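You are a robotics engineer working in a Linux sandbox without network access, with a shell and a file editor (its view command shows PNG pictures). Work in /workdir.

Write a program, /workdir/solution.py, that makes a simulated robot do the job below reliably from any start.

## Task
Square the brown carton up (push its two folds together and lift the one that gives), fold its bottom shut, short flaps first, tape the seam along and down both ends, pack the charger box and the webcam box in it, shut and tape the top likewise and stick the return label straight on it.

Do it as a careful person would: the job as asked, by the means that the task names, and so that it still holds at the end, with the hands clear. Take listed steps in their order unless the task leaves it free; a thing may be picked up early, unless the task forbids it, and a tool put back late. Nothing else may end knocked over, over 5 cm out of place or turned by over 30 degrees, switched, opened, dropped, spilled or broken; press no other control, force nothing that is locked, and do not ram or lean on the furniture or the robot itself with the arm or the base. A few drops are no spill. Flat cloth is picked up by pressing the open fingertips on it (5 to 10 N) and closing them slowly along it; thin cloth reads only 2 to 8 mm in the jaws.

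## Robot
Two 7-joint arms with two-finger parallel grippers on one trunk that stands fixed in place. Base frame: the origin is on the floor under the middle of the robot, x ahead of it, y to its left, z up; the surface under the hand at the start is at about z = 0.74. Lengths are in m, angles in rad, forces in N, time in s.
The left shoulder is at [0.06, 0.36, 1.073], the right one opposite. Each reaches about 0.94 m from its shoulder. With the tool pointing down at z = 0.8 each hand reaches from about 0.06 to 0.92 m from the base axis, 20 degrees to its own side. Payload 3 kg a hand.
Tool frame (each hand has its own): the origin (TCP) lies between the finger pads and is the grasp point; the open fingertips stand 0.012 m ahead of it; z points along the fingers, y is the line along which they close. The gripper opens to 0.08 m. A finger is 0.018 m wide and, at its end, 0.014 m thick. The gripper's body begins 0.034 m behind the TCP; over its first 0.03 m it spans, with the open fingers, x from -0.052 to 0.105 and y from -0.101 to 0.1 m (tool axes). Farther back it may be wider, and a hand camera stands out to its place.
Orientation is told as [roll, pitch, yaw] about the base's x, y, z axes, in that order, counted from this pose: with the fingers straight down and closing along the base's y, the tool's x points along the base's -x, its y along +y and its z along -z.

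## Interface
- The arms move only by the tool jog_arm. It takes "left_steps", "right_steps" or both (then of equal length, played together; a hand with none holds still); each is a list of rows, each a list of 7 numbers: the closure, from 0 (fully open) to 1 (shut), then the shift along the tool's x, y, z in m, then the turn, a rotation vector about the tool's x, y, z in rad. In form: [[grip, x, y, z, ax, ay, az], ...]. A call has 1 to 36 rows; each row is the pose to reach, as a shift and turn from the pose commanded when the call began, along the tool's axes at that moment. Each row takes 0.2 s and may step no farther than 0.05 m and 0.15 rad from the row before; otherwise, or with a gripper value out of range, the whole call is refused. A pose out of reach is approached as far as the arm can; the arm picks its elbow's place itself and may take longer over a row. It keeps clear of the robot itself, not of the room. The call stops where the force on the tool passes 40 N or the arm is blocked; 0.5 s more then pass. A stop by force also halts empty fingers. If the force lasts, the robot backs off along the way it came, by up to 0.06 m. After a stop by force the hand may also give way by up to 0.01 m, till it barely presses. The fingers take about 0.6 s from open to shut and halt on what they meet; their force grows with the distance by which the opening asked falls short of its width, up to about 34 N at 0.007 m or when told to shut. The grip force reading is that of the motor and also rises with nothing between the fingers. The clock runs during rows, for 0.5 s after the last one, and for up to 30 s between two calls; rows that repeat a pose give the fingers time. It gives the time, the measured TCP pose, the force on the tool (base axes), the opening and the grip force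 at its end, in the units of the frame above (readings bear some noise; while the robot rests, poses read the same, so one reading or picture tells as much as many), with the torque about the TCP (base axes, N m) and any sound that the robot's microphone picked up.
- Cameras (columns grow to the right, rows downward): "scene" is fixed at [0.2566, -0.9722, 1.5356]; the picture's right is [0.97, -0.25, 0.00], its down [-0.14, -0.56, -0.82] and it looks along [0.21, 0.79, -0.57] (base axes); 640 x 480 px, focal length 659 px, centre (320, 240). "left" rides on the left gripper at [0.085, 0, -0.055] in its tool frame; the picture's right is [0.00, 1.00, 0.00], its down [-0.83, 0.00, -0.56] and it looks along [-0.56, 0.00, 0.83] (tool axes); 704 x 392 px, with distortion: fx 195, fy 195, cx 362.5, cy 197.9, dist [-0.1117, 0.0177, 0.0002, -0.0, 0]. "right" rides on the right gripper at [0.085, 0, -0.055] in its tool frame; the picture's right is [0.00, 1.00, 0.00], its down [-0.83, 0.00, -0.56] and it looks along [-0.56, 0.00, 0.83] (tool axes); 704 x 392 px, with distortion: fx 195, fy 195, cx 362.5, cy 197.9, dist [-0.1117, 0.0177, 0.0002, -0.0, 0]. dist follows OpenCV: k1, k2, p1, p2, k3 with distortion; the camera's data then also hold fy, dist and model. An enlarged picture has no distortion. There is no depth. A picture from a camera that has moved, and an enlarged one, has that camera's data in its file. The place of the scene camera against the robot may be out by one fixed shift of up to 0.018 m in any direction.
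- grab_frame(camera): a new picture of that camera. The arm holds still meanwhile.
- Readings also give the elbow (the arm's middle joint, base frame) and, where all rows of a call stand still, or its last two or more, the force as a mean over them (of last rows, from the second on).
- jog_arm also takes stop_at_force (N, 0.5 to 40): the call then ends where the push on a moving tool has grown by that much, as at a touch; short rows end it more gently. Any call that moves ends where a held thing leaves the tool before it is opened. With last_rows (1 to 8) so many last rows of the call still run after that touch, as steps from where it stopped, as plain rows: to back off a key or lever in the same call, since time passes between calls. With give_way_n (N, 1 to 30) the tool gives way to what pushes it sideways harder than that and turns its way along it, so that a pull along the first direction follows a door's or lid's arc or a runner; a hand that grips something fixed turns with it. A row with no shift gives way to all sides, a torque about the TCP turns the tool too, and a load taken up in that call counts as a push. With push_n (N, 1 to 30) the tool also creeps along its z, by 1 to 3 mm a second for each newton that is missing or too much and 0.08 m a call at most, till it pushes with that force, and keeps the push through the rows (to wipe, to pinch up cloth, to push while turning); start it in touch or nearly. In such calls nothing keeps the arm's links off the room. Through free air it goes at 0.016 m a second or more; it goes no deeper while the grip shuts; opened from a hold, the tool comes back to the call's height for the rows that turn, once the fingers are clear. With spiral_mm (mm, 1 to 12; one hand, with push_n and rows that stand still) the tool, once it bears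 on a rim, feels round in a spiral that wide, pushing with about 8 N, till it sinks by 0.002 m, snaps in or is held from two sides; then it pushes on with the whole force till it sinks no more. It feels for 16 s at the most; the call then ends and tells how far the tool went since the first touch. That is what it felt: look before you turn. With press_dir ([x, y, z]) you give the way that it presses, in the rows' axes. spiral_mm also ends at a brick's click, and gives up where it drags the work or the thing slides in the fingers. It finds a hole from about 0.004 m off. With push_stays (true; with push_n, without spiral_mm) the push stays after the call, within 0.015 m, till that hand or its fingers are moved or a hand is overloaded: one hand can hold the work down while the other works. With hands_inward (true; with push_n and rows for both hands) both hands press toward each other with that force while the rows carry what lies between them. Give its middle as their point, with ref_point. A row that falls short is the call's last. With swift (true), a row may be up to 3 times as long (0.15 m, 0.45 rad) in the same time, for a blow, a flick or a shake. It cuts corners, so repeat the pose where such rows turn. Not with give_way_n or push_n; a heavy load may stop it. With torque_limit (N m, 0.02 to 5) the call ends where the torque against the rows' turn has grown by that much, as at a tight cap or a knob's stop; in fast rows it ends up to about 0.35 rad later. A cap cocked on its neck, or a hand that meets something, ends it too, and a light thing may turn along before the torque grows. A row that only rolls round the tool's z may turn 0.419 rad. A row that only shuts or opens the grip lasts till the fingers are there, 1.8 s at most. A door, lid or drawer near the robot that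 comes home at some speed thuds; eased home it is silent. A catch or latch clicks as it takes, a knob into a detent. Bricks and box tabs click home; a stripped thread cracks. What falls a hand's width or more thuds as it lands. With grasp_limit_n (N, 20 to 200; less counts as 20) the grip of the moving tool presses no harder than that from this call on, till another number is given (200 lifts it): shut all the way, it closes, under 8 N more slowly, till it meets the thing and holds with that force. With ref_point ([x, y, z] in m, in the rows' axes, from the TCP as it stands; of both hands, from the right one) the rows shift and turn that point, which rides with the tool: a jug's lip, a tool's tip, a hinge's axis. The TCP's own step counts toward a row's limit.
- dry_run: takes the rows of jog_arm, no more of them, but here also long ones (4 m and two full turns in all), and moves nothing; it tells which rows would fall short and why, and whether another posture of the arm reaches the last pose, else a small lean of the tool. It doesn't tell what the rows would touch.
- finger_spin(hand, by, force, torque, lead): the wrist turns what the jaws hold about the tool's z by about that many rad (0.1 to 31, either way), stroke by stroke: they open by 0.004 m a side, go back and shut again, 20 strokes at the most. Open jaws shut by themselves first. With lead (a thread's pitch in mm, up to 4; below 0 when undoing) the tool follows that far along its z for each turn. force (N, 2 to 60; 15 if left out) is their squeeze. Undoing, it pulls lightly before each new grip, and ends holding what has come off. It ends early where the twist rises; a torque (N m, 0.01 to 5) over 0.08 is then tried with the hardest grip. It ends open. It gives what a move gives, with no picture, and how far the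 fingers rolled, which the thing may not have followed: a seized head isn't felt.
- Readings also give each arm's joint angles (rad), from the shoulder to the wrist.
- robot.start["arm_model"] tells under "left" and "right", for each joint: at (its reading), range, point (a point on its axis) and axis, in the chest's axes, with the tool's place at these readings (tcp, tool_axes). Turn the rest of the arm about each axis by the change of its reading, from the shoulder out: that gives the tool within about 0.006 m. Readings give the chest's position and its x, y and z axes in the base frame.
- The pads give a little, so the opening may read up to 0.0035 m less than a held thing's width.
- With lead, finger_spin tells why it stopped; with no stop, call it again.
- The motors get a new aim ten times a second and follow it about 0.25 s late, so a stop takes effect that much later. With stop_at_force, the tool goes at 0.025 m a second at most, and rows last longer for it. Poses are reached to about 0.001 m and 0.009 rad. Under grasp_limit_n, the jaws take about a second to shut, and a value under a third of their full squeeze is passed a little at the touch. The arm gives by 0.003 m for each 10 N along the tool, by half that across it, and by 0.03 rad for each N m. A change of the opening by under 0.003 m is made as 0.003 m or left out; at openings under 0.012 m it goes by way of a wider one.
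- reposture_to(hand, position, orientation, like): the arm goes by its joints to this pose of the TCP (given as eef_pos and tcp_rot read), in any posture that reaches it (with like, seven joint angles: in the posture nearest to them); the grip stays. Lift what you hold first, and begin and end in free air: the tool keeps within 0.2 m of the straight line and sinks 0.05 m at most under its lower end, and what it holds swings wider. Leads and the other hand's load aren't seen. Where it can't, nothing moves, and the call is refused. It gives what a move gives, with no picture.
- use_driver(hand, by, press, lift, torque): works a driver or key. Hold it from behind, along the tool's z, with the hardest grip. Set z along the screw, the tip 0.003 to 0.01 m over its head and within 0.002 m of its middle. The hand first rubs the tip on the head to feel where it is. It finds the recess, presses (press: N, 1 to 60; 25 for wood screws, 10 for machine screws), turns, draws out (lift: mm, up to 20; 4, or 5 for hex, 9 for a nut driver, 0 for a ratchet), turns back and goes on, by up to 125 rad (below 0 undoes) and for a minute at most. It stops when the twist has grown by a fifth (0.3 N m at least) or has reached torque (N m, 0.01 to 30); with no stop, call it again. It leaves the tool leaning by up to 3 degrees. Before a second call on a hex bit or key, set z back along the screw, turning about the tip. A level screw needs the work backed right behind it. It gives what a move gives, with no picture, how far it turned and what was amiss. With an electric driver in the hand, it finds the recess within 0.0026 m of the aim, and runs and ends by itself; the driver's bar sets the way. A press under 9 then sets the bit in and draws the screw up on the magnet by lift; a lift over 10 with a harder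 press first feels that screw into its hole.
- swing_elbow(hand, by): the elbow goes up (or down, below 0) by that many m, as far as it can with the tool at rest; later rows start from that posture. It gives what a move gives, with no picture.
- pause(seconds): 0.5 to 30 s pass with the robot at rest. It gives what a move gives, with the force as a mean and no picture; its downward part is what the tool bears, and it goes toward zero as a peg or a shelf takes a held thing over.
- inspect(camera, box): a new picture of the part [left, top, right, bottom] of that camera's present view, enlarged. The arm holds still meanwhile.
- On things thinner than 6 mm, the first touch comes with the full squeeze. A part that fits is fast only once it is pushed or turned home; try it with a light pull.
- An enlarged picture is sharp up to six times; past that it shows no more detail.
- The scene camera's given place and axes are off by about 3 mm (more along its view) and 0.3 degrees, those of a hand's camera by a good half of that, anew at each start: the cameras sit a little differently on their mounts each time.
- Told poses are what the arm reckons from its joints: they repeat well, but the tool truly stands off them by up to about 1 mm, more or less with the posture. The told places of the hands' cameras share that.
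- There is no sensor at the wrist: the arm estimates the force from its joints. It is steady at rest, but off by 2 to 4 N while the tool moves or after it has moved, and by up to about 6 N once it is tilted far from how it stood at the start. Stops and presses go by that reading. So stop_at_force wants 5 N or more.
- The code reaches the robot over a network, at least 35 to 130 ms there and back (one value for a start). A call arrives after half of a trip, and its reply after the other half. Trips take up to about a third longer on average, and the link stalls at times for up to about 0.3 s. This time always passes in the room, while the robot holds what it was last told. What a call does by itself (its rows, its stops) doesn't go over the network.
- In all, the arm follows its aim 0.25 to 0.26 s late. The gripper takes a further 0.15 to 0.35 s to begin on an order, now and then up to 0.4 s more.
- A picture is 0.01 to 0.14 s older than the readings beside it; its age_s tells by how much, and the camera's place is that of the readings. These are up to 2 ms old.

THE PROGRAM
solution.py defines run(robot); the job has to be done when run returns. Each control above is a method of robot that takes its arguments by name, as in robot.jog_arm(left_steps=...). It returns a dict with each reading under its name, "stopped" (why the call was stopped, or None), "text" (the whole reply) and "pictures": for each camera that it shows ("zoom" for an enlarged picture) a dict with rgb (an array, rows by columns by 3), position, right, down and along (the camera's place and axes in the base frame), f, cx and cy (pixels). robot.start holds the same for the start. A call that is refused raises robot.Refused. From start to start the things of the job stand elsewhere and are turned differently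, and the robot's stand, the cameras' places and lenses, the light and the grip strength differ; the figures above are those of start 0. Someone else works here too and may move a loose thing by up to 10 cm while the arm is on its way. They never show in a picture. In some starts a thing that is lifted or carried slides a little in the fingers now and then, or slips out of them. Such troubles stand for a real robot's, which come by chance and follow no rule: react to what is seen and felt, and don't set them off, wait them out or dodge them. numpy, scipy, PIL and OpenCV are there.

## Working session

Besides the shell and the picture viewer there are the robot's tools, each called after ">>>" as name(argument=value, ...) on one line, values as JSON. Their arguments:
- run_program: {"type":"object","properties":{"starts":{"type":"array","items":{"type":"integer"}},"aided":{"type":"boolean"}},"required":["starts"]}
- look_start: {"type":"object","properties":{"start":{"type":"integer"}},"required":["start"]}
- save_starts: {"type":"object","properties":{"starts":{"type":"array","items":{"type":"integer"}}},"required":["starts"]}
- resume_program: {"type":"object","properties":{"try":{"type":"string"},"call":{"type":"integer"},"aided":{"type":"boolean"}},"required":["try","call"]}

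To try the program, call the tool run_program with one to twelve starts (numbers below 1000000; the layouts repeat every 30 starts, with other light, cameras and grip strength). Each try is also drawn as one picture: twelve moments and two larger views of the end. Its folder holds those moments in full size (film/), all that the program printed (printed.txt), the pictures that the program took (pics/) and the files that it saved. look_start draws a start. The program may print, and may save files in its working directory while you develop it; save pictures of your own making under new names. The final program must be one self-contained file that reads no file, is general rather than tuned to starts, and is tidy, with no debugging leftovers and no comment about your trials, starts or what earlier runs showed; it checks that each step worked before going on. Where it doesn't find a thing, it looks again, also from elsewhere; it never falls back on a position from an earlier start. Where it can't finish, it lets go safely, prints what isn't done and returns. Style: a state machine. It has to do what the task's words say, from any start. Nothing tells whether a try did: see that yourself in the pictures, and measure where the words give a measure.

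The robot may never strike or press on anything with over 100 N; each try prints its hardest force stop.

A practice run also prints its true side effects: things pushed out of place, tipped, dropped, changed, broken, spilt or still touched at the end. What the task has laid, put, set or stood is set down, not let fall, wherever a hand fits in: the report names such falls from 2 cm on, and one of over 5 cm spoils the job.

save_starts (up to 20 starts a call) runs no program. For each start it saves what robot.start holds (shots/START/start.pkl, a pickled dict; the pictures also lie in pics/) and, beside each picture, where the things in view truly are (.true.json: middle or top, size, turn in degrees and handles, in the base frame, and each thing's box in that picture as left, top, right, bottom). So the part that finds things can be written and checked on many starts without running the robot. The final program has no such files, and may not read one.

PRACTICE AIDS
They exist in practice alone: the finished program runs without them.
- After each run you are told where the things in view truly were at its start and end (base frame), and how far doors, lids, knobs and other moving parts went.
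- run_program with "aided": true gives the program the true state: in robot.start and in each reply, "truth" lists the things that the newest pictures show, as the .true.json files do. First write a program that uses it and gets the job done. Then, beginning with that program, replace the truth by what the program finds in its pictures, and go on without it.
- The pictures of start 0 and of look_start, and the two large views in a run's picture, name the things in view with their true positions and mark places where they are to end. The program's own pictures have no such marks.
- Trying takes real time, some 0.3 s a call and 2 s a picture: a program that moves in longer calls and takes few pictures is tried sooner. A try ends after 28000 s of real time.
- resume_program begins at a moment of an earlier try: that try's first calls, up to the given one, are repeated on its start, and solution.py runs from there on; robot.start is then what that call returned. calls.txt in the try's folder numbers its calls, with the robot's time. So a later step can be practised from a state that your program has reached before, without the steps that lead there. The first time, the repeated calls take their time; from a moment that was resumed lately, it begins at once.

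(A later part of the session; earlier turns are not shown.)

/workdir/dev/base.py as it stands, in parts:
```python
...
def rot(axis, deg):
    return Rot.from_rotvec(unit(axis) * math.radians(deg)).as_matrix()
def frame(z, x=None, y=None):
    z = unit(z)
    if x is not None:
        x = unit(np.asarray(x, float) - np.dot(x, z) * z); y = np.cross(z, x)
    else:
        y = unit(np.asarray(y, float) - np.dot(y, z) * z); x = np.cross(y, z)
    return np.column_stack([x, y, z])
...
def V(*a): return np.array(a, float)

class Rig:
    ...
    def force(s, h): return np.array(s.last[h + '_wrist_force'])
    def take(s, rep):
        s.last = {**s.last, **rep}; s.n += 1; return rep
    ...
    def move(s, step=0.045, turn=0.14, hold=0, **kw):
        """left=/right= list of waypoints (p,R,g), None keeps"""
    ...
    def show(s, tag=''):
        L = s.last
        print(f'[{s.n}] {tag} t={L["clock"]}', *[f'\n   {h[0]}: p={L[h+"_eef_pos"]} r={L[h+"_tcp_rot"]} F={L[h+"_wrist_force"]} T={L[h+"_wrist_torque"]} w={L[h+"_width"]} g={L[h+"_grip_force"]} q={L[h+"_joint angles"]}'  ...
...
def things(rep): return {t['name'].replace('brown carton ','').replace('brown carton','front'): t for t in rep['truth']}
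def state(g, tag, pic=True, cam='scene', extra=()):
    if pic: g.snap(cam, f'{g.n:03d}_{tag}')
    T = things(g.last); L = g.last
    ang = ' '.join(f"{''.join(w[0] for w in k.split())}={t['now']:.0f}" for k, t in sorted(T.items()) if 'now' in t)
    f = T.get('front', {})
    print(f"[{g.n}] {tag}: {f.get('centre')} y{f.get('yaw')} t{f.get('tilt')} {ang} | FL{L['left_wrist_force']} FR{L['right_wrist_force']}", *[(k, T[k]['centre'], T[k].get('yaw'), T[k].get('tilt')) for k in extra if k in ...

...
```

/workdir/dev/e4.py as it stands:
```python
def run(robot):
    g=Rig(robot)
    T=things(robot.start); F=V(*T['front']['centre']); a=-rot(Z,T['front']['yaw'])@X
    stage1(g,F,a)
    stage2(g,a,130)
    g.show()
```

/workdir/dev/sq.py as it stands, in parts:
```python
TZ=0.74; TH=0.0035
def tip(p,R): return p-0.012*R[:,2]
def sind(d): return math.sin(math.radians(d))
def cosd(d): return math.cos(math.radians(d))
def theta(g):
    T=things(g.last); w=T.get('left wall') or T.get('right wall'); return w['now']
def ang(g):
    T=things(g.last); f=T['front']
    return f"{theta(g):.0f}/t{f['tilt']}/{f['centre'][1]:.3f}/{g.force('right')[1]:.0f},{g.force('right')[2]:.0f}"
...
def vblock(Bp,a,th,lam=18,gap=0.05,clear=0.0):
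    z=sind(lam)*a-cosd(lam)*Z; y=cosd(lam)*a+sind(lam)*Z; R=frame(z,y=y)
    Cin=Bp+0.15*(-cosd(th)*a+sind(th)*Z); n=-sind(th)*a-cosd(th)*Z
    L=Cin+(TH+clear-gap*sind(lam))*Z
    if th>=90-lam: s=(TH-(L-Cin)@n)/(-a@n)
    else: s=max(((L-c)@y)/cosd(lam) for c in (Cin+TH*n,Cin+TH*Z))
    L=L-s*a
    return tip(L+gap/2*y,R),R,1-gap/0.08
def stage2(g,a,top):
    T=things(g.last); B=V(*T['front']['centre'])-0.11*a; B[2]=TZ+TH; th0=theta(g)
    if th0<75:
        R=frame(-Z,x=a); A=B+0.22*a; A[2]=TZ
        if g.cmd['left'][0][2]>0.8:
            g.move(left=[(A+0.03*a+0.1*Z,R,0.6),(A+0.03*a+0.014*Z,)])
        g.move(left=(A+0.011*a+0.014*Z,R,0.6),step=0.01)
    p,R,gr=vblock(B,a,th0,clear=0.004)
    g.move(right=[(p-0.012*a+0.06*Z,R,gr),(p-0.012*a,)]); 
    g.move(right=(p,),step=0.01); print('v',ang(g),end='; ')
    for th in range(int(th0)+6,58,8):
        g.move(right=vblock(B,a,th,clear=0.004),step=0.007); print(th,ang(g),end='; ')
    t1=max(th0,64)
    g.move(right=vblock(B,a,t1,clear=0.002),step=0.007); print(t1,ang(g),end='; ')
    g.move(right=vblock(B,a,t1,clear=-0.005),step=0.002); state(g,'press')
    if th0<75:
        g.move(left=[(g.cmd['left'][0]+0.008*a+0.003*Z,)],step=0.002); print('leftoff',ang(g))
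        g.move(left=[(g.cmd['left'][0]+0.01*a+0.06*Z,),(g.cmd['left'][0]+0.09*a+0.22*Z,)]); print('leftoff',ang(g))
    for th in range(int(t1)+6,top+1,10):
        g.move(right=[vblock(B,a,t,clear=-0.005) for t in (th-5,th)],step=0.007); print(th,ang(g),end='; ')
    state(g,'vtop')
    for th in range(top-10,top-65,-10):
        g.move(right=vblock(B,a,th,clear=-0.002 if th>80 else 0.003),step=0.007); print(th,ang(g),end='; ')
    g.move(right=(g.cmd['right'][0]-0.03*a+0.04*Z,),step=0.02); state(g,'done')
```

>>> run_program(starts=[16], aided=true)

```text
start 16: the program ran to its end; ended at 60 s after 45 calls; force stops 0; side effects: none; picture: runs/013_start16/film.png
truly, at the start (base frame, m): brown carton middle [0.47, -0.055, 0.742], turned -90.0 degrees; charger box middle [0.385, 0.165, 0.758], turned -86.0 degrees; brown carton inside top [0.425, -0.055, 0.818], turned -90.0 degrees; webcam box middle [0.491, 0.202, 0.76], turned 108.0 degrees; return label middle [0.65, 0.185, 0.815], turned -90.0 degrees; carton leaflet middle [0.759, -0.13, 0.882], turned -90.0 degrees; brown carton back top flap middle [0.559, -0.205, 0.751], turned to 0.0 degrees (shut 90.0, open 0.0); brown carton front top flap middle [0.559, -0.055, 0.742], turned to 0.0 degrees (shut 90.0, open 0.0); brown carton back wall middle [0.47, -0.205, 0.751], turned to 178.0 degrees (shut 90.0, open 0.0); brown carton left top flap middle [0.555, -0.02, 0.748], turned to 0.0 degrees (shut 90.0, open 0.0); label feeder middle [0.676, 0.185, 0.777], turned -90.0 degrees; brown carton right top flap middle [0.555, -0.24, 0.744], turned to -0.0 degrees (shut 90.0, open 0.0); brown carton left wall middle [0.47, -0.02, 0.748], turned to 2.0 degrees (shut 90.0, open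 0.0); brown carton right wall middle [0.47, -0.24, 0.744], turned to 2.0 degrees (shut 90.0, open 0.0); brown carton back bottom flap middle [0.381, -0.205, 0.751], turned to 0.0 degrees (shut 90.0, open 0.0); brown carton front bottom flap middle [0.381, -0.055, 0.742], turned to 0.0 degrees (shut 90.0, open 0.0)
truly, at the end (base frame, m): brown carton middle [0.47, -0.007, 0.742], turned -89.0 degrees; charger box middle [0.385, 0.165, 0.758], turned -86.0 degrees; brown carton inside top [0.425, -0.008, 0.818], turned -89.0 degrees; webcam box middle [0.491, 0.202, 0.76], turned 108.0 degrees; return label middle [0.65, 0.185, 0.815], turned -90.0 degrees; brown carton back wall middle [0.471, -0.146, 0.803], turned to 157.6 degrees (shut 90.0, open 0.0); brown carton right wall middle [0.472, -0.187, 0.77], turned to 22.4 degrees (shut 90.0, open 0.0); brown carton back bottom flap middle [0.383, -0.147, 0.803], turned to 0.0 degrees (shut 90.0, open 0.0); brown carton back top flap middle [0.56, -0.145, 0.803], turned to 0.0 degrees (shut 90.0, open 0.0); brown carton right bottom flap middle [0.387, -0.188, 0.77], turned to -0.0 degrees (shut 90.0, open 0.0); brown carton right top flap middle [0.557, -0.186, 0.77], turned to -0.0 degrees (shut 90.0, open 0.0); brown carton left wall middle [0.469, 0.034, 0.774], turned to 22.4 degrees (shut 90.0, open 0.0); brown carton left top flap middle [0.554, 0.035, 0.774], turned to 0.0 degrees (shut 90.0, open 0.0); brown carton left bottom flap middle [0.384, 0.033, 0.774], turned to 0.3 degrees (shut 90.0, open 0.0); red tape gun middle [0.504, -0.426, 0.769], turned 2.0 degrees; label feeder middle [0.676, 0.185, 0.777], turned -90.0 degrees
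truly, parts that move: brown carton back top flap turns from 90 (shut) to 0 (open) degrees: 0 at the start, 0 to 0 on the way, 0 at the end; brown carton front top flap turns from 90 (shut) to 0 (open) degrees: 0 at the start, 0 to 0.1 on the way, 0.1 at the end; brown carton back wall turns from 90 (shut) to 0 (open) degrees: 178 at the start, 116.6 to 178 on the way, 157.6 at the end; brown carton left top flap turns from 90 (shut) to 0 (open) degrees: 0 at the start, 0 to 0 on the way, 0 at the end; brown carton right top flap turns from 90 (shut) to 0 (open) degrees: -0 at the start, -0 to -0 on the way, -0 at the end; brown carton left wall turns from 90 (shut) to 0 (open) degrees: 2 at the start, 2 to 63.5 on the way, 22.4 at the end; brown carton right wall turns from 90 (shut) to 0 (open) degrees: 2 at the start, 2 to 63.4 on the way, 22.4 at the end; brown carton back bottom flap turns from 90 (shut) to 0 (open) degrees: 0 at the start, 0 to 0 on the way, 0 at the end
12 12/t0/-0.054/-17,2; 30 31/t0/-0.055/-12,5; 50 51/t0/-0.058/-11,5; 60 62/t0/-0.062/-16,4; back 25/t0/-0.058/-12,6
free 20/t0/-0.062/2,-1
v 20/t0/-0.062/1,-0; 25 23/t0/-0.059/0,0; 33 31/t0/-0.059/-1,0; 41 40/t0/-0.060/-1,-1; 49 48/t0/-0.060/0,1; 57 56/t0/-0.063/-6,-1; 64 62/t0/-0.064/-15,4; [27] press: [0.472, -0.064, 0.742] y-90.0 t0 bbf=0 btf=0 bw=117 fbf=0 ftf=0 lbf=0 ltf=0 lw=63 rbf=-0 rtf=-0 rw=63 | FL[-1.3, 21.8, 10.0] FR[-1.5, -16.0, 7.1]
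leftoff 64/t0/-0.064/-11,10
leftoff 22/t0/-0.007/2,2
70 22/t0/-0.007/1,-1; 80 22/t0/-0.007/1,-1; 90 22/t0/-0.007/1,0; 100 22/t0/-0.007/2,-1; 110 22/t0/-0.007/1,-0; 120 22/t0/-0.007/2,-1; 130 22/t0/-0.007/1,0; [37] vtop: [0.47, -0.007, 0.742] y-89.0 t0 bbf=0 btf=0 bw=158 fbf=0 ftf=0 lbf=0 ltf=0 lw=22 rbf=-0 rtf=-0 rw=22 | FL[1.7, -1.6, 0.5] FR[0.3, 0.7, 0.5]
120 22/t0/-0.007/3,-2; 110 22/t0/-0.007/2,-1; 100 22/t0/-0.007/2,-0; 90 22/t0/-0.007/1,-2; 80 22/t0/-0.007/2,-0; 70 22/t0/-0.007/2,-1; [45] done: [0.47, -0.007, 0.742] y-89.0 t0 bbf=0 btf=0 bw=158 lbf=0 ltf=0 lw=22 rbf=-0 rtf=-0 rw=22 | FL[2.1, -1.6, 0.1] FR[0.6, 1.1, -0.9]
[45]  t=59.9 
   l: p=[0.47, 0.1567, 0.9771] r=[-0.003, 0.0, -1.573] F=[2.1, -1.6, 0.1] T=[0.26, 0.45, -0.25] w=0.0324 g=0.1 q=[0.237, -0.136, 0.222, 2.487, 0.045, 0.791, -1.147] 
   r: p=[0.47, -0.2342, 0.9355] r=[0.314, 0.0, 0.002] F=[0.6, 1.1, -0.9] T=[0.04, 0.0, -0.02] w=0.0498 g=0.1 q=[0.29, -0.138, -0.052, 2.642, 0.524, 0.628, -0.19]
```

```bash
cd /workdir; python3 - <<'EOF'
s=open('dev/sq.py').read()
i=s.index('def stage2')
s=s[:i]+'''def prop(B,a,th,s,lean):
    A=B+0.22*a; d=-cosd(th)*a+sind(th)*Z; n=sind(th)*a+cosd(th)*Z
    z=-sind(lean)*a-cosd(lean)*Z; R=frame(z,x=a)
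    return tip(A+s*d+TH*n+0.008*R[:,0],R),R
def stage2(g,a,top):
    T=things(g.last); B=V(*T['front']['centre'])-0.11*a; B[2]=TZ+TH; th0=theta(g)
    if th0<50:
        R=frame(-Z,x=a); A=B+0.22*a; A[2]=TZ
        if g.cmd['left'][0][2]>0.8:
            g.move(left=[(A+0.03*a+0.1*Z,R,0.6),(A+0.03*a+0.014*Z,)])
        g.move(left=(A+0.011*a+0.014*Z,R,0.6),step=0.01)
    else:
        p,R=prop(B,a,th0,0.085,max(15,th0-48))
        g.move(left=[(p+0.02*a+0.08*Z,R,0.6),(p+0.02*a,)]); g.move(left=(p,),step=0.01)
    p,R,gr=vblock(B,a,th0,clear=0.004)
    g.move(right=[(p-0.012*a+0.06*Z,R,gr),(p-0.012*a,)]); 
    g.move(right=(p,),step=0.01); print('v',ang(g),end='; ')
    if th0<50:
        g.move(right=[vblock(B,a,th,clear=0.004) for th in np.linspace(th0,52,6)[1:]],step=0.007); print(52,ang(g),end='; ')
        for s,l in ((0.01,4),(0.03,8),(0.06,12),(0.085,15)):
            g.move(left=prop(B,a,52,s,l),step=0.007); print('s',s,ang(g),end='; ')
    for th in np.linspace(max(th0,52),90,6)[1:]:
        g.move(right=vblock(B,a,th,clear=0.002),left=prop(B,a,th,0.085,max(15,th-48)),step=0.007); print(th,ang(g),end='; ')
    g.move(right=vblock(B,a,90,clear=-0.005),step=0.002); state(g,'press')
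    g.move(left=[(g.cmd['left'][0]+0.008*a+0.003*Z,)],step=0.002); print('leftoff',ang(g))
    g.move(left=[(g.cmd['left'][0]+0.03*a+0.03*Z,),(g.cmd['left'][0]+0.10*a+0.14*Z,)]); print('leftoff',ang(g))
    for th in range(100,top+1,10):
        g.move(right=[vblock(B,a,t,clear=-0.004) for t in (th-5,th)],step=0.007); print(th,ang(g),end='; ')
    state(g,'vtop')
    for th in range(top-10,70,-10):
        g.move(right=vblock(B,a,th,clear=-0.002 if th>85 else 0.003),step=0.007); print(th,ang(g),end='; ')
    g.move(right=(g.cmd['right'][0]-0.07*a+0.03*Z,),step=0.01); state(g,'done')
'''
open('dev/sq.py','w').write(s)
EOF
cat dev/base.py dev/sq.py dev/e4.py > solution.py
```

```text
(no output)
```

>>> run_program(starts=[16], aided=true)

```text
start 16: the program ran to its end; ended at 64 s after 45 calls; force stops 2, the hardest at 45 N; side effects: none; picture: runs/014_start16/film.png
truly, at the start (base frame, m): brown carton middle [0.47, -0.055, 0.742], turned -90.0 degrees; charger box middle [0.385, 0.165, 0.758], turned -86.0 degrees; brown carton inside top [0.425, -0.055, 0.818], turned -90.0 degrees; webcam box middle [0.491, 0.202, 0.76], turned 108.0 degrees; return label middle [0.65, 0.185, 0.815], turned -90.0 degrees; carton leaflet middle [0.759, -0.13, 0.882], turned -90.0 degrees; brown carton back top flap middle [0.559, -0.205, 0.751], turned to 0.0 degrees (shut 90.0, open 0.0); brown carton front top flap middle [0.559, -0.055, 0.742], turned to 0.0 degrees (shut 90.0, open 0.0); brown carton back wall middle [0.47, -0.205, 0.751], turned to 178.0 degrees (shut 90.0, open 0.0); brown carton left top flap middle [0.555, -0.02, 0.748], turned to 0.0 degrees (shut 90.0, open 0.0); label feeder middle [0.676, 0.185, 0.777], turned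 -90.0 degrees; brown carton right top flap middle [0.555, -0.24, 0.744], turned to -0.0 degrees (shut 90.0, open 0.0); brown carton left wall middle [0.47, -0.02, 0.748], turned to 2.0 degrees (shut 90.0, open 0.0); brown carton right wall middle [0.47, -0.24, 0.744], turned to 2.0 degrees (shut 90.0, open 0.0); brown carton back bottom flap middle [0.381, -0.205, 0.751], turned to 0.0 degrees (shut 90.0, open 0.0); brown carton front bottom flap middle [0.381, -0.055, 0.742], turned to 0.0 degrees (shut 90.0, open 0.0)
truly, at the end (base frame, m): brown carton middle [0.472, -0.058, 0.742], turned -90.0 degrees; charger box middle [0.385, 0.165, 0.758], turned -86.0 degrees; brown carton inside top [0.428, -0.059, 0.819], turned -90.0 degrees; webcam box middle [0.491, 0.202, 0.76], turned 108.0 degrees; return label middle [0.65, 0.185, 0.815], turned -90.0 degrees; brown carton back wall middle [0.473, -0.187, 0.822], turned to 149.3 degrees (shut 90.0, open 0.0); brown carton right wall middle [0.473, -0.234, 0.78], turned to 30.7 degrees (shut 90.0, open 0.0); brown carton back bottom flap middle [0.384, -0.187, 0.822], turned to 0.1 degrees (shut 90.0, open 0.0); brown carton back top flap middle [0.562, -0.187, 0.822], turned to 0.1 degrees (shut 90.0, open 0.0); brown carton right bottom flap middle [0.388, -0.234, 0.78], turned to -0.0 degrees (shut 90.0, open 0.0); brown carton right top flap middle [0.558, -0.234, 0.78], turned to -0.0 degrees (shut 90.0, open 0.0); red tape gun middle [0.504, -0.426, 0.769], turned 2.0 degrees; brown carton left wall middle [0.472, -0.012, 0.784], turned to 30.7 degrees (shut 90.0, open 0.0); brown carton left bottom flap middle [0.387, -0.012, 0.784], turned to 0.0 degrees (shut 90.0, open 0.0); brown carton left top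 flap middle [0.557, -0.012, 0.784], turned to 0.0 degrees (shut 90.0, open 0.0); brown carton front bottom flap middle [0.384, -0.059, 0.742], turned to -0.0 degrees (shut 90.0, open 0.0)
truly, parts that move: brown carton back top flap turns from 90 (shut) to 0 (open) degrees: 0 at the start, 0 to 0.1 on the way, 0.1 at the end; brown carton front top flap turns from 90 (shut) to 0 (open) degrees: 0 at the start, 0 to 0.1 on the way, -0 at the end; brown carton back wall turns from 90 (shut) to 0 (open) degrees: 178 at the start, 92.6 to 178 on the way, 149.3 at the end; brown carton left top flap turns from 90 (shut) to 0 (open) degrees: 0 at the start, 0 to 0 on the way, 0 at the end; brown carton right top flap turns from 90 (shut) to 0 (open) degrees: -0 at the start, -0 to -0 on the way, -0 at the end; brown carton left wall turns from 90 (shut) to 0 (open) degrees: 2 at the start, 2 to 87.5 on the way, 30.7 at the end; brown carton right wall turns from 90 (shut) to 0 (open) degrees: 2 at the start, 2 to 87.4 on the way, 30.7 at the end; brown carton back bottom flap turns from 90 (shut) to 0 (open) degrees: 0 at the start, 0 to 0.1 on the way, 0.1 at the end
12 12/t0/-0.054/-17,2; 30 31/t0/-0.055/-12,5; 50 51/t0/-0.058/-11,5; 60 62/t0/-0.062/-16,4; back 25/t0/-0.058/-12,6
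free 20/t0/-0.062/2,-1
v 20/t0/-0.062/1,-0; 52 50/t0/-0.060/-2,-1; s 0.01 56/t3/-0.066/-2,1; s 0.03 62/t6/-0.073/-8,11; s 0.06 70/t13/-0.083/-20,29; STOPPED 24 stopped in row 3 (right hand): the force on the tool passed its limit at 45 N (the readings are from after the stop); the commanded pose is now the measured one
s 0.085 71/t13/-0.083/-0,0; 59.6 88/t21/-0.092/-11,15; STOPPED 26 stopped in row 4 (right hand): the force on the tool passed its limit at 40 N (the readings are from after the stop); the commanded pose is now the measured one
67.2 35/t0/-0.058/1,-1; 74.8 31/t0/-0.058/1,-1; 82.4 31/t0/-0.058/2,-1; 90.0 31/t0/-0.058/1,0; [31] press: [0.472, -0.058, 0.742] y-90.0 t0 bbf=0 btf=0 bw=149 fbf=-0 ftf=-0 lbf=0 ltf=0 lw=31 rbf=-0 rtf=-0 rw=31 | FL[-1.2, -1.2, -1.5] FR[0.3, 1.2, 0.4]
leftoff 31/t0/-0.058/0,-0
leftoff 31/t0/-0.058/1,-0
100 31/t0/-0.058/1,-1; 110 31/t0/-0.058/2,-1; 120 31/t0/-0.058/0,1; 130 31/t0/-0.058/1,-0; [38] vtop: [0.472, -0.058, 0.742] y-90.0 t0 bbf=0 btf=0 bw=149 fbf=-0 ftf=-0 lbf=0 ltf=0 lw=31 rbf=-0 rtf=-0 rw=31 | FL[1.0, 0.2, 0.2] FR[-1.3, 1.4, -0.2]
120 31/t0/-0.058/2,-0; 110 31/t0/-0.058/1,-1; 100 31/t0/-0.058/2,-1; 90 31/t0/-0.058/4,-1; 80 31/t0/-0.058/2,-0; [45] done: [0.472, -0.058, 0.742] y-90.0 t0 bbf=0 btf=0 bw=149 fbf=-0 lbf=0 ltf=0 lw=31 rbf=-0 rtf=-0 rw=31 | FL[0.3, 0.0, 0.6] FR[0.6, 1.9, 1.1]
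[45]  t=63.8 
   l: p=[0.4697, 0.1737, 0.9755] r=[-0.002, -0.73, -1.567] F=[0.3, 0.0, 0.6] T=[0.25, 0.13, -0.39] w=0.0324 g=0.0 q=[-1.583, 0.698, 1.772, 2.677, 0.07, 0.466, -1.438] 
   r: p=[0.4711, -0.2505, 0.9321] r=[0.312, 0.002, -0.005] F=[0.6, 1.9, 1.1] T=[-0.25, 0.16, 0.04] w=0.0498 g=0.0 q=[0.262, -0.136, -0.065, 2.649, 0.522, 0.63, -0.222]
```

```bash
cd /workdir; cat > dev/e5.py <<'EOF'
def run(robot):
    g=Rig(robot)
    T=things(robot.start); F=V(*T['front']['centre']); a=-rot(Z,T['front']['yaw'])@X; n=np.cross(a,Z)
    R=frame(-Z,x=a); A=F+0.11*a; A[2]=TZ; C=A-0.37*a
    g.move(left=(A+0.02*a+0.16*Z,R,0.6), right=(C-0.02*a+0.16*Z,R,0.6))
    g.move(left=[(A+0.014*a+0.034*Z,),(A+0.014*a+0.014*Z,)], right=[(C-0.014*a+0.034*Z,),(C-0.014*a+0.014*Z,)])
    g.move(right=(g.cmd['right'][0]+0.008*a,),left=(g.cmd['left'][0]-0.008*a,),step=0.004)
    for k in range(1,14):
        g.move(right=(g.cmd['right'][0]+0.001*a,),left=(g.cmd['left'][0]-0.001*a,))
        if -g.force('right')@a>24: break
    pr=g.cmd['right'][0]; pl=g.cmd['left'][0]
    B=(pr+pl)/2-0.035*a; B[2]=TZ+TH
    offL=pl-(B+0.22*a); offR=pr-(B-0.15*a)-0.005*Z
    print(offL,offR)
    def at(th):
        eF=np.interp(th,[50,85,130,160],[0,30,35,50]); eR=th-eF
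        rel=0.004*np.clip((th-6)/20,0,1)+TH*sind(min(th,90))
        RL=rot(n,-max(0,eR-50)); RR=rot(n,max(0,eF-18))
        Bz=B+0*Z
        A=Bz+0.22*(cosd(eF)*a+sind(eF)*Z); C=Bz+0.15*(-cosd(eR)*a+sind(eR)*Z)
        return (A+RL@(offL+rel*a),RL@R),(C+RR@(offR-rel*a)+TH*(1-cosd(eR))*Z,RR@R)
    def go(ths):
        ws=[at(t) for t in ths]
        g.move(left=[w[0] for w in ws],right=[w[1] for w in ws],step=0.007)
        print(ths[-1],ang(g),g.force('left')[1:].round(0),end='; ')
    for ths in ((4,6,9,12),(16,20,25,30),(35,40,45,50),(55,60),(65,70),(75,80),(85,90),(95,100),(105,110),(115,120),(125,130)): go(ths)
    state(g,'top')
    for t in range(120,20,-10): go((t+5,t))
    state(g,'end')
    g.move(right=[(g.cmd['right'][0]-0.015*a,),(g.cmd['right'][0]-0.015*a+0.09*Z,)],step=0.02); print('free',ang(g))
    g.take(robot.pause(seconds=20)); state(g,'wait')
    g.show()
EOF
cat dev/base.py dev/sq.py dev/e5.py > solution.py
```

```text
(no output)
```

>>> run_program(starts=[16], aided=true)

```text
start 16: the program ran to its end; ended at 68 s after 36 calls; force stops 0; side effects: none; picture: runs/015_start16/film.png
truly, at the start (base frame, m): brown carton middle [0.47, -0.055, 0.742], turned -90.0 degrees; charger box middle [0.385, 0.165, 0.758], turned -86.0 degrees; brown carton inside top [0.425, -0.055, 0.818], turned -90.0 degrees; webcam box middle [0.491, 0.202, 0.76], turned 108.0 degrees; return label middle [0.65, 0.185, 0.815], turned -90.0 degrees; carton leaflet middle [0.759, -0.13, 0.882], turned -90.0 degrees; brown carton back top flap middle [0.559, -0.205, 0.751], turned to 0.0 degrees (shut 90.0, open 0.0); brown carton front top flap middle [0.559, -0.055, 0.742], turned to 0.0 degrees (shut 90.0, open 0.0); brown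 carton back wall middle [0.47, -0.205, 0.751], turned to 178.0 degrees (shut 90.0, open 0.0); brown carton left top flap middle [0.555, -0.02, 0.748], turned to 0.0 degrees (shut 90.0, open 0.0); label feeder middle [0.676, 0.185, 0.777], turned -90.0 degrees; brown carton right top flap middle [0.555, -0.24, 0.744], turned to -0.0 degrees (shut 90.0, open 0.0); brown carton left wall middle [0.47, -0.02, 0.748], turned to 2.0 degrees (shut 90.0, open 0.0); brown carton right wall middle [0.47, -0.24, 0.744], turned to 2.0 degrees (shut 90.0, open 0.0); brown carton back bottom flap middle [0.381, -0.205, 0.751], turned to 0.0 degrees (shut 90.0, open 0.0); brown carton front bottom flap middle [0.381, -0.055, 0.742], turned to 0.0 degrees (shut 90.0, open 0.0)
truly, at the end (base frame, m): brown carton middle [0.469, -0.061, 0.742], turned -90.0 degrees; charger box middle [0.385, 0.165, 0.758], turned -86.0 degrees; brown carton inside top [0.425, -0.061, 0.818], turned -90.0 degrees; webcam box middle [0.491, 0.202, 0.76], turned 108.0 degrees; return label middle [0.65, 0.185, 0.815], turned -90.0 degrees; brown carton left wall middle [0.469, -0.001, 0.799], turned to 46.4 degrees (shut 90.0, open 0.0); brown carton left top flap middle [0.554, -0.001, 0.799], turned to 0.0 degrees (shut 90.0, open 0.0); brown carton left bottom flap middle [0.384, -0.001, 0.799], turned to 0.0 degrees (shut 90.0, open 0.0); brown carton right wall middle [0.47, -0.224, 0.797], turned to 46.4 degrees (shut 90.0, open 0.0); brown carton front top flap middle [0.558, -0.061, 0.742], turned to 0.1 degrees (shut 90.0, open 0.0); brown carton front bottom flap middle [0.38, -0.061, 0.742], turned to 0.1 degrees (shut 90.0, open 0.0); brown carton back wall middle [0.47, -0.164, 0.854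], turned to 133.6 degrees (shut 90.0, open 0.0); brown carton right bottom flap middle [0.385, -0.224, 0.797], turned to -0.0 degrees (shut 90.0, open 0.0); brown carton right top flap middle [0.555, -0.223, 0.797], turned to -0.0 degrees (shut 90.0, open 0.0); brown carton back bottom flap middle [0.381, -0.164, 0.854], turned to 0.0 degrees (shut 90.0, open 0.0); brown carton back top flap middle [0.558, -0.164, 0.854], turned to 0.0 degrees (shut 90.0, open 0.0)
truly, parts that move: brown carton back top flap turns from 90 (shut) to 0 (open) degrees: 0 at the start, 0 to 0 on the way, 0 at the end; brown carton front top flap turns from 90 (shut) to 0 (open) degrees: 0 at the start, 0 to 0.1 on the way, 0.1 at the end; brown carton back wall turns from 90 (shut) to 0 (open) degrees: 178 at the start, 45 to 178 on the way, 133.6 at the end; brown carton left top flap turns from 90 (shut) to 0 (open) degrees: 0 at the start, 0 to 0 on the way, 0 at the end; brown carton right top flap turns from 90 (shut) to 0 (open) degrees: -0 at the start, -0 to -0 on the way, -0 at the end; brown carton left wall turns from 90 (shut) to 0 (open) degrees: 2 at the start, 2 to 135 on the way, 46.4 at the end; brown carton right wall turns from 90 (shut) to 0 (open) degrees: 2 at the start, 2 to 135 on the way, 46.4 at the end; brown carton back bottom flap turns from 90 (shut) to 0 (open) degrees: 0 at the start, 0 to 0 on the way, 0 at the end
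[ 5.55111512e-17 -1.00000000e-03  1.05000000e-02] [0.     0.001  0.0055]
12 12/t0/-0.054/-19,2 [21.  4.]; 30 31/t0/-0.054/-11,5 [14.  2.]; 50 51/t0/-0.055/-10,5 [11.  0.]; 60 61/t8/-0.056/-10,6 [10. -2.]; 70 71/t17/-0.060/-8,5 [9. 0.]; 80 82/t26/-0.067/-7,3 [8. 2.]; 90 93/t31/-0.072/-6,2 [8. 2.]; 100 104/t32/-0.074/-4,-0 [ 5. -0.]; 110 115/t33/-0.078/-2,0 [ 2. -1.]; 120 126/t35/-0.080/-0,-0 [2. 0.]; 130 135/t36/-0.078/-2,-0 [4. 0.]; [22] top: [0.469, -0.078, 0.806] y-90.0 t36 bbf=0 btf=0 bw=45 fbf=0 ftf=0 lbf=0 ltf=0 lw=135 rbf=-0 rtf=-0 rw=135 | FL[-1.5, 4.1, 0.0] FR[0.3, -2.1, -0.1]
120 125/t35/-0.077/0,5 [ 3. -0.]; 110 114/t34/-0.075/-2,8 [ 4. -0.]; 100 104/t32/-0.074/-4,9 [4. 1.]; 90 92/t31/-0.072/-8,13 [7. 3.]; 80 82/t26/-0.066/-10,11 [9. 2.]; 70 71/t17/-0.059/-9,12 [10.  2.]; 60 61/t9/-0.055/-9,11 [11.  3.]; 50 50/t0/-0.054/-12,12 [13.  3.]; 40 40/t0/-0.054/-10,13 [12.  3.]; 30 30/t0/-0.054/-16,10 [11.  4.]; [33] end: [0.47, -0.054, 0.742] y-90.0 t0 bbf=0 btf=0 bw=150 ftf=0 lbf=0 ltf=0 lw=30 rbf=-0 rtf=-0 rw=30 | FL[0.3, 11.1, 3.6] FR[1.8, -15.6, 9.9]
free 46/t0/-0.061/2,1
[36] wait: [0.469, -0.061, 0.742] y-90.0 t0 bbf=0 btf=0 bw=134 fbf=0 ftf=0 lbf=0 ltf=0 lw=46 rbf=-0 rw=46 | FL[0.9, -1.2, -1.3] FR[0.4, 1.9, 1.4]
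[36]  t=67.7 
   l: p=[0.4702, 0.0595, 0.754] r=[0.002, 0.002, -1.571] F=[0.9, -1.2, -1.3] T=[0.35, 0.28, -0.05] w=0.0324 g=0.1 q=[0.482, 0.532, 0.119, 2.316, -0.211, 0.302, -0.784] 
   r: p=[0.4697, -0.3148, 0.9142] r=[-0.002, -0.002, -1.572] F=[0.4, 1.9, 1.4] T=[-0.15, 0.03, -0.03] w=0.0318 g=0.1 q=[0.187, -0.119, -0.079, 2.677, -0.021, 0.586, 1.698]
```

```bash
cd /workdir; cat > dev/sq2.py <<'EOF'
def square(g,F,a,top=120,back=62,verbose=True):
    n=np.cross(a,Z)
    R=frame(-Z,x=a); A=F+0.11*a; A[2]=TZ; C=A-0.37*a
    g.move(left=(A+0.02*a+0.16*Z,R,0.6), right=(C-0.02*a+0.16*Z,R,0.6))
    g.move(left=[(A+0.014*a+0.034*Z,),(A+0.014*a+0.014*Z,)], right=[(C-0.014*a+0.034*Z,),(C-0.014*a+0.014*Z,)])
    g.move(right=(g.cmd['right'][0]+0.008*a,),left=(g.cmd['left'][0]-0.008*a,),step=0.004)
    for k in range(1,14):
        g.move(right=(g.cmd['right'][0]+0.001*a,),left=(g.cmd['left'][0]-0.001*a,))
        if -g.force('right')@a>24: break
    pr=g.cmd['right'][0]; pl=g.cmd['left'][0]
    B=(pr+pl)/2-0.035*a; B[2]=TZ+TH
    offL=pl-(B+0.22*a); offR=pr-(B-0.15*a)-0.005*Z
    def at(th,eF,sh):
        eR=th-eF
        rel=0.004*np.clip((th-6)/20,0,1)+TH*sind(min(th,90))
        RL=rot(n,-max(0,eR-50)); RR=rot(n,max(0,eF-18))
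        Bz=B-sh*a
        A=Bz+0.22*(cosd(eF)*a+sind(eF)*Z); C=Bz+0.15*(-cosd(eR)*a+sind(eR)*Z)
        return (A+RL@(offL+rel*a),RL@R),(C+RR@(offR-rel*a)+TH*(1-cosd(eR))*Z,RR@R)
    def go(ws):
        w=[at(*t) for t in ws]
        g.move(left=[x[0] for x in w],right=[x[1] for x in w],step=0.007)
        if verbose: print(np.round(ws[-1],2),ang(g),g.force('left')[1:].round(0),end='; ')
    up=lambda th:(th,np.interp(th,[50,85,130],[0,30,35]),np.interp(th,[50,110],[0,0.06]))
    for ths in ((4,6,9,12),(16,20,25,30,35,40,45,50),range(55,91,5),np.linspace(95,top,7)): go([up(t) for t in ths])
    dn=lambda th:(th,np.interp(th,[back,90,130],[0,25,35]),0.06)
    for ths in (np.linspace(top,90,7)[1:],np.linspace(90,back,7)[1:]): go([dn(t) for t in ths])
    pl=g.cmd['left'][0]; pr=g.cmd['right'][0]
    g.move(left=(pl+0.01*a+0.004*Z,),right=(pr-0.005*a,),step=0.002); print('rel',ang(g))
    g.move(left=(pl+0.06*a+0.04*Z,),right=(pr-0.01*a,),step=0.006); print('rel',ang(g))
    g.move(left=(pl+0.1*a+0.2*Z,R),right=(pr-0.03*a+0.08*Z,)); state(g,'free')
EOF
cat > dev/e5.py <<'EOF'
def run(robot):
    g=Rig(robot)
    T=things(robot.start); F=V(*T['front']['centre']); a=-rot(Z,T['front']['yaw'])@X
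    square(g,F,a)
    g.take(robot.pause(seconds=10)); state(g,'wait')
EOF
cat dev/base.py dev/sq.py dev/sq2.py dev/e5.py > solution.py
```

```text
(no output)
```

>>> run_program(starts=[16], aided=true)

```text
start 16: the program ran to its end; ended at 49 s after 22 calls; force stops 0; side effects: none; picture: runs/016_start16/film.png
truly, at the start (base frame, m): brown carton middle [0.47, -0.055, 0.742], turned -90.0 degrees; charger box middle [0.385, 0.165, 0.758], turned -86.0 degrees; brown carton inside top [0.425, -0.055, 0.818], turned -90.0 degrees; webcam box middle [0.491, 0.202, 0.76], turned 108.0 degrees; return label middle [0.65, 0.185, 0.815], turned -90.0 degrees; carton leaflet middle [0.759, -0.13, 0.882], turned -90.0 degrees; brown carton back top flap middle [0.559, -0.205, 0.751], turned to 0.0 degrees (shut 90.0, open 0.0); brown carton front top flap middle [0.559, -0.055, 0.742], turned to 0.0 degrees (shut 90.0, open 0.0); brown carton back wall middle [0.47, -0.205, 0.751], turned to 178.0 degrees (shut 90.0, open 0.0); brown carton left top flap middle [0.555, -0.02, 0.748], turned to 0.0 degrees (shut 90.0, open 0.0); label feeder middle [0.676, 0.185, 0.777], turned -90.0 degrees; brown carton right top flap middle [0.555, -0.24, 0.744], turned to -0.0 degrees (shut 90.0, open 0.0); brown carton left wall middle [0.47, -0.02, 0.748], turned to 2.0 degrees (shut 90.0, open 0.0); brown carton right wall middle [0.47, -0.24, 0.744], turned to 2.0 degrees (shut 90.0, open 0.0); brown carton back bottom flap middle [0.381, -0.205, 0.751], turned to 0.0 degrees (shut 90.0, open 0.0); brown carton front bottom flap middle [0.381, -0.055, 0.742], turned to 0.0 degrees (shut 90.0, open 0.0)
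truly, at the end (base frame, m): brown carton middle [0.469, -0.122, 0.742], turned -90.0 degrees; charger box middle [0.385, 0.165, 0.758], turned -86.0 degrees; brown carton inside top [0.425, -0.122, 0.818], turned -90.0 degrees; webcam box middle [0.491, 0.202, 0.76], turned 108.0 degrees; return label middle [0.65, 0.185, 0.815], turned -90.0 degrees; brown carton back wall middle [0.469, -0.188, 0.88], turned to 116.1 degrees (shut 90.0, open 0.0); brown carton right wall middle [0.469, -0.267, 0.81], turned to 63.9 degrees (shut 90.0, open 0.0); brown carton right top flap middle [0.554, -0.267, 0.81], turned to -0.0 degrees (shut 90.0, open 0.0); brown carton right bottom flap middle [0.384, -0.267, 0.81], turned to -0.0 degrees (shut 90.0, open 0.0); brown carton back top flap middle [0.558, -0.188, 0.88], turned to 0.0 degrees (shut 90.0, open 0.0); brown carton back bottom flap middle [0.38, -0.188, 0.88], turned to 0.0 degrees (shut 90.0, open 0.0); brown carton left wall middle [0.469, -0.043, 0.812], turned to 63.9 degrees (shut 90.0, open 0.0); brown carton left top flap middle [0.554, -0.043, 0.812], turned to 0.0 degrees (shut 90.0, open 0.0); brown carton left bottom flap middle [0.384, -0.043, 0.812], turned to 0.0 degrees (shut 90.0, open 0.0); red tape gun middle [0.504, -0.426, 0.769], turned 2.0 degrees; label feeder middle [0.676, 0.185, 0.777], turned -90.0 degrees
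truly, parts that move: brown carton back top flap turns from 90 (shut) to 0 (open) degrees: 0 at the start, 0 to 0 on the way, 0 at the end; brown carton front top flap turns from 90 (shut) to 0 (open) degrees: 0 at the start, 0 to 0 on the way, 0 at the end; brown carton back wall turns from 90 (shut) to 0 (open) degrees: 178 at the start, 54.3 to 178 on the way, 116.1 at the end; brown carton left top flap turns from 90 (shut) to 0 (open) degrees: 0 at the start, 0 to 0 on the way, 0 at the end; brown carton right top flap turns from 90 (shut) to 0 (open) degrees: -0 at the start, -0 to -0 on the way, -0 at the end; brown carton left wall turns from 90 (shut) to 0 (open) degrees: 2 at the start, 2 to 125.7 on the way, 63.9 at the end; brown carton right wall turns from 90 (shut) to 0 (open) degrees: 2 at the start, 2 to 125.7 on the way, 63.9 at the end; brown carton back bottom flap turns from 90 (shut) to 0 (open) degrees: 0 at the start, 0 to 0 on the way, 0 at the end
[12.  0.  0.] 12/t0/-0.054/-19,2 [21.  4.]; [50.  0.  0.] 51/t0/-0.055/-8,5 [12.  0.]; [9.000e+01 3.056e+01 4.000e-02] 93/t31/-0.110/-6,1 [8. 2.]; [1.200e+02 3.389e+01 6.000e-02] 126/t35/-0.138/-0,-1 [ 5. -2.]; [9.0e+01 2.5e+01 6.0e-02] 94/t23/-0.133/-1,2 [ 3. -2.]; [6.2e+01 0.0e+00 6.0e-02] 67/t0/-0.122/-1,0 [4. 5.]; rel 66/t0/-0.122/1,0
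rel 64/t0/-0.122/1,2
[20] free: [0.469, -0.122, 0.742] y-90.0 t0 bbf=0 btf=0 bw=116 lbf=0 ltf=0 lw=64 rbf=-0 rtf=-0 rw=64 | FL[0.8, -0.5, -2.6] FR[0.4, -1.5, 0.5]
[22] wait: [0.469, -0.122, 0.742] y-90.0 t0 bbf=0 btf=0 bw=116 lbf=0 ltf=0 lw=64 rbf=-0 rtf=-0 rw=64 | FL[0.3, -0.6, -2.3] FR[0.4, -1.2, 0.8]
```

```bash
cd /workdir; grep -n "" runs/016_start16/calls.txt | cut -c1-150 | tail -14; python3 - <<'EOF'
s=open('dev/sq2.py').read()
s=s.replace("    dn=lambda","    for _ in range(WAIT): g.take(g.r.pause(seconds=30))\n    dn=lambda").replace("def square","WAIT=2\ndef square")
open('dev/sq2.py','w').write(s)
EOF
cat dev/base.py dev/sq.py dev/sq2.py dev/e5.py > solution.py
```

```text
9:9 10.2 s jog_arm
10:10 11.0 s jog_arm
11:11 12.8 s jog_arm
12:12 16.6 s jog_arm
13:13 21.9 s jog_arm
14:14 24.8 s jog_arm
15:15 27.7 s jog_arm
16:16 31.9 s jog_arm
17:17 33.8 s jog_arm
18:18 36.5 s jog_arm
19:19 37.9 s jog_arm
20:20 38.0 s grab_frame
21:21 48.6 s pause
22:22 48.7 s grab_frame
```

>>> run_program(starts=[16], aided=true)

```text
start 16: the program ran to its end; ended at 111 s after 25 calls; force stops 1, the hardest at 40 N; side effects: none; picture: runs/017_start16/film.png
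truly, at the start (base frame, m): brown carton middle [0.47, -0.055, 0.742], turned -90.0 degrees; charger box middle [0.385, 0.165, 0.758], turned -86.0 degrees; brown carton inside top [0.425, -0.055, 0.818], turned -90.0 degrees; webcam box middle [0.491, 0.202, 0.76], turned 108.0 degrees; return label middle [0.65, 0.185, 0.815], turned -90.0 degrees; carton leaflet middle [0.759, -0.13, 0.882], turned -90.0 degrees; brown carton back top flap middle [0.559, -0.205, 0.751], turned to 0.0 degrees (shut 90.0, open 0.0); brown carton front top flap middle [0.559, -0.055, 0.742], turned to 0.0 degrees (shut 90.0, open 0.0); brown carton back wall middle [0.47, -0.205, 0.751], turned to 178.0 degrees (shut 90.0, open 0.0); brown carton left top flap middle [0.555, -0.02, 0.748], turned to 0.0 degrees (shut 90.0, open 0.0); label feeder middle [0.676, 0.185, 0.777], turned -90.0 degrees; brown carton right top flap middle [0.555, -0.24, 0.744], turned to -0.0 degrees (shut 90.0, open 0.0); brown carton left wall middle [0.47, -0.02, 0.748], turned to 2.0 degrees (shut 90.0, open 0.0); brown carton right wall middle [0.47, -0.24, 0.744], turned to 2.0 degrees (shut 90.0, open 0.0); brown carton back bottom flap middle [0.381, -0.205, 0.751], turned to 0.0 degrees (shut 90.0, open 0.0); brown carton front bottom flap middle [0.381, -0.055, 0.742], turned to 0.0 degrees (shut 90.0, open 0.0)
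truly, at the end (base frame, m): brown carton middle [0.47, -0.134, 0.742], turned -90.0 degrees; charger box middle [0.385, 0.165, 0.758], turned -86.0 degrees; brown carton inside top [0.425, -0.134, 0.818], turned -90.0 degrees; webcam box middle [0.491, 0.202, 0.76], turned 108.0 degrees; return label middle [0.65, 0.185, 0.815], turned -90.0 degrees; brown carton right wall middle [0.47, -0.266, 0.815], turned to 74.1 degrees (shut 90.0, open 0.0); brown carton back wall middle [0.47, -0.175, 0.89], turned to 105.9 degrees (shut 90.0, open 0.0); brown carton right bottom flap middle [0.385, -0.266, 0.815], turned to -0.0 degrees (shut 90.0, open 0.0); brown carton right top flap middle [0.555, -0.266, 0.815], turned to -0.0 degrees (shut 90.0, open 0.0); brown carton back bottom flap middle [0.381, -0.175, 0.89], turned to 0.0 degrees (shut 90.0, open 0.0); brown carton back top flap middle [0.559, -0.175, 0.89], turned to 0.0 degrees (shut 90.0, open 0.0); brown carton left wall middle [0.47, -0.043, 0.816], turned to 74.1 degrees (shut 90.0, open 0.0); brown carton left bottom flap middle [0.385, -0.043, 0.816], turned to 0.0 degrees (shut 90.0, open 0.0); brown carton left top flap middle [0.555, -0.043, 0.816], turned to 0.0 degrees (shut 90.0, open 0.0); red tape gun middle [0.504, -0.426, 0.769], turned 2.0 degrees; label feeder middle [0.676, 0.185, 0.777], turned -90.0 degrees
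truly, parts that move: brown carton back top flap turns from 90 (shut) to 0 (open) degrees: 0 at the start, 0 to 0 on the way, 0 at the end; brown carton front top flap turns from 90 (shut) to 0 (open) degrees: 0 at the start, 0 to 0 on the way, 0 at the end; brown carton back wall turns from 90 (shut) to 0 (open) degrees: 178 at the start, 52.4 to 178 on the way, 105.9 at the end; brown carton left top flap turns from 90 (shut) to 0 (open) degrees: 0 at the start, 0 to 0 on the way, 0 at the end; brown carton right top flap turns from 90 (shut) to 0 (open) degrees: -0 at the start, -0 to -0 on the way, -0 at the end; brown carton left wall turns from 90 (shut) to 0 (open) degrees: 2 at the start, 2 to 127.6 on the way, 74.1 at the end; brown carton right wall turns from 90 (shut) to 0 (open) degrees: 2 at the start, 2 to 127.6 on the way, 74.1 at the end; brown carton back bottom flap turns from 90 (shut) to 0 (open) degrees: 0 at the start, 0 to 0 on the way, 0 at the end
[12.  0.  0.] 12/t0/-0.054/-24,2 [25.  4.]; [50.  0.  0.] 52/t0/-0.055/-12,6 [13.  1.]; [9.000e+01 3.056e+01 4.000e-02] 93/t31/-0.112/-7,0 [9. 3.]; [1.200e+02 3.389e+01 6.000e-02] 127/t35/-0.142/-2,0 [4. 1.]; [9.0e+01 2.5e+01 6.0e-02] 94/t20/-0.137/-1,1 [ 2. -1.]; STOPPED 19 stopped in row 18 (left hand): the force on the tool passed its limit at 40 N (the readings are from after the stop); the commanded pose is now the measured one
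[6.2e+01 0.0e+00 6.0e-02] 74/t0/-0.134/1,0 [-1. -1.]; rel 74/t0/-0.134/0,1
rel 74/t0/-0.134/1,-0
[23] free: [0.47, -0.134, 0.742] y-90.0 t0 bbf=0 btf=0 bw=106 lbf=0 ltf=0 lw=74 rbf=-0 rtf=-0 rw=74 | FL[3.1, -1.1, -0.8] FR[0.2, 0.3, 1.2]
[25] wait: [0.47, -0.134, 0.742] y-90.0 t0 bbf=0 btf=0 bw=106 lbf=0 ltf=0 lw=74 rbf=-0 rtf=-0 rw=74 | FL[2.9, -0.9, 0.0] FR[-0.4, 1.3, 0.3]
```

```bash
cd /workdir; cat > dev/e6.py <<'EOF'
def cycle(g,a,top,wait):
    state(g,'pre',True)
    T=things(g.last); B=V(*T['front']['centre'])-0.11*a; B[2]=TZ+TH; th0=theta(g)
    p,R,gr=vblock(B,a,th0,clear=0.004)
    g.move(right=[(p-0.012*a+0.06*Z,R,gr),(p-0.012*a,)]); 
    g.move(right=(p,),step=0.01)
    g.move(right=vblock(B,a,th0,clear=-0.004),step=0.002); print('press',ang(g),end='; ')
    for t0,t1 in ((th0,90),(90,110),(110,top)):
        g.move(right=[vblock(B,a,t,clear=-0.004) for t in np.linspace(t0,t1,5)[1:]],step=0.007); print(t1,ang(g),end='; ')
    if wait: g.take(g.r.pause(seconds=wait))
    for th in range(top-10,60,-10):
        g.move(right=vblock(B,a,th,clear=-0.002 if th>105 else 0.004),step=0.007); print(th,ang(g),end='; ')
    g.move(right=(g.cmd['right'][0]-0.02*a+0.06*Z,),step=0.01); print('done',ang(g))
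def run(robot):
    g=Rig(robot); a=Y
    g.move(left=(g.cmd['left'][0]+V(0,0.1,0.05),))
    cycle(g,a,130,0); cycle(g,a,130,30); cycle(g,a,150,0); cycle(g,a,150,30)
EOF
cat dev/base.py dev/sq.py dev/e6.py > solution.py
```

```text
(no output)
```

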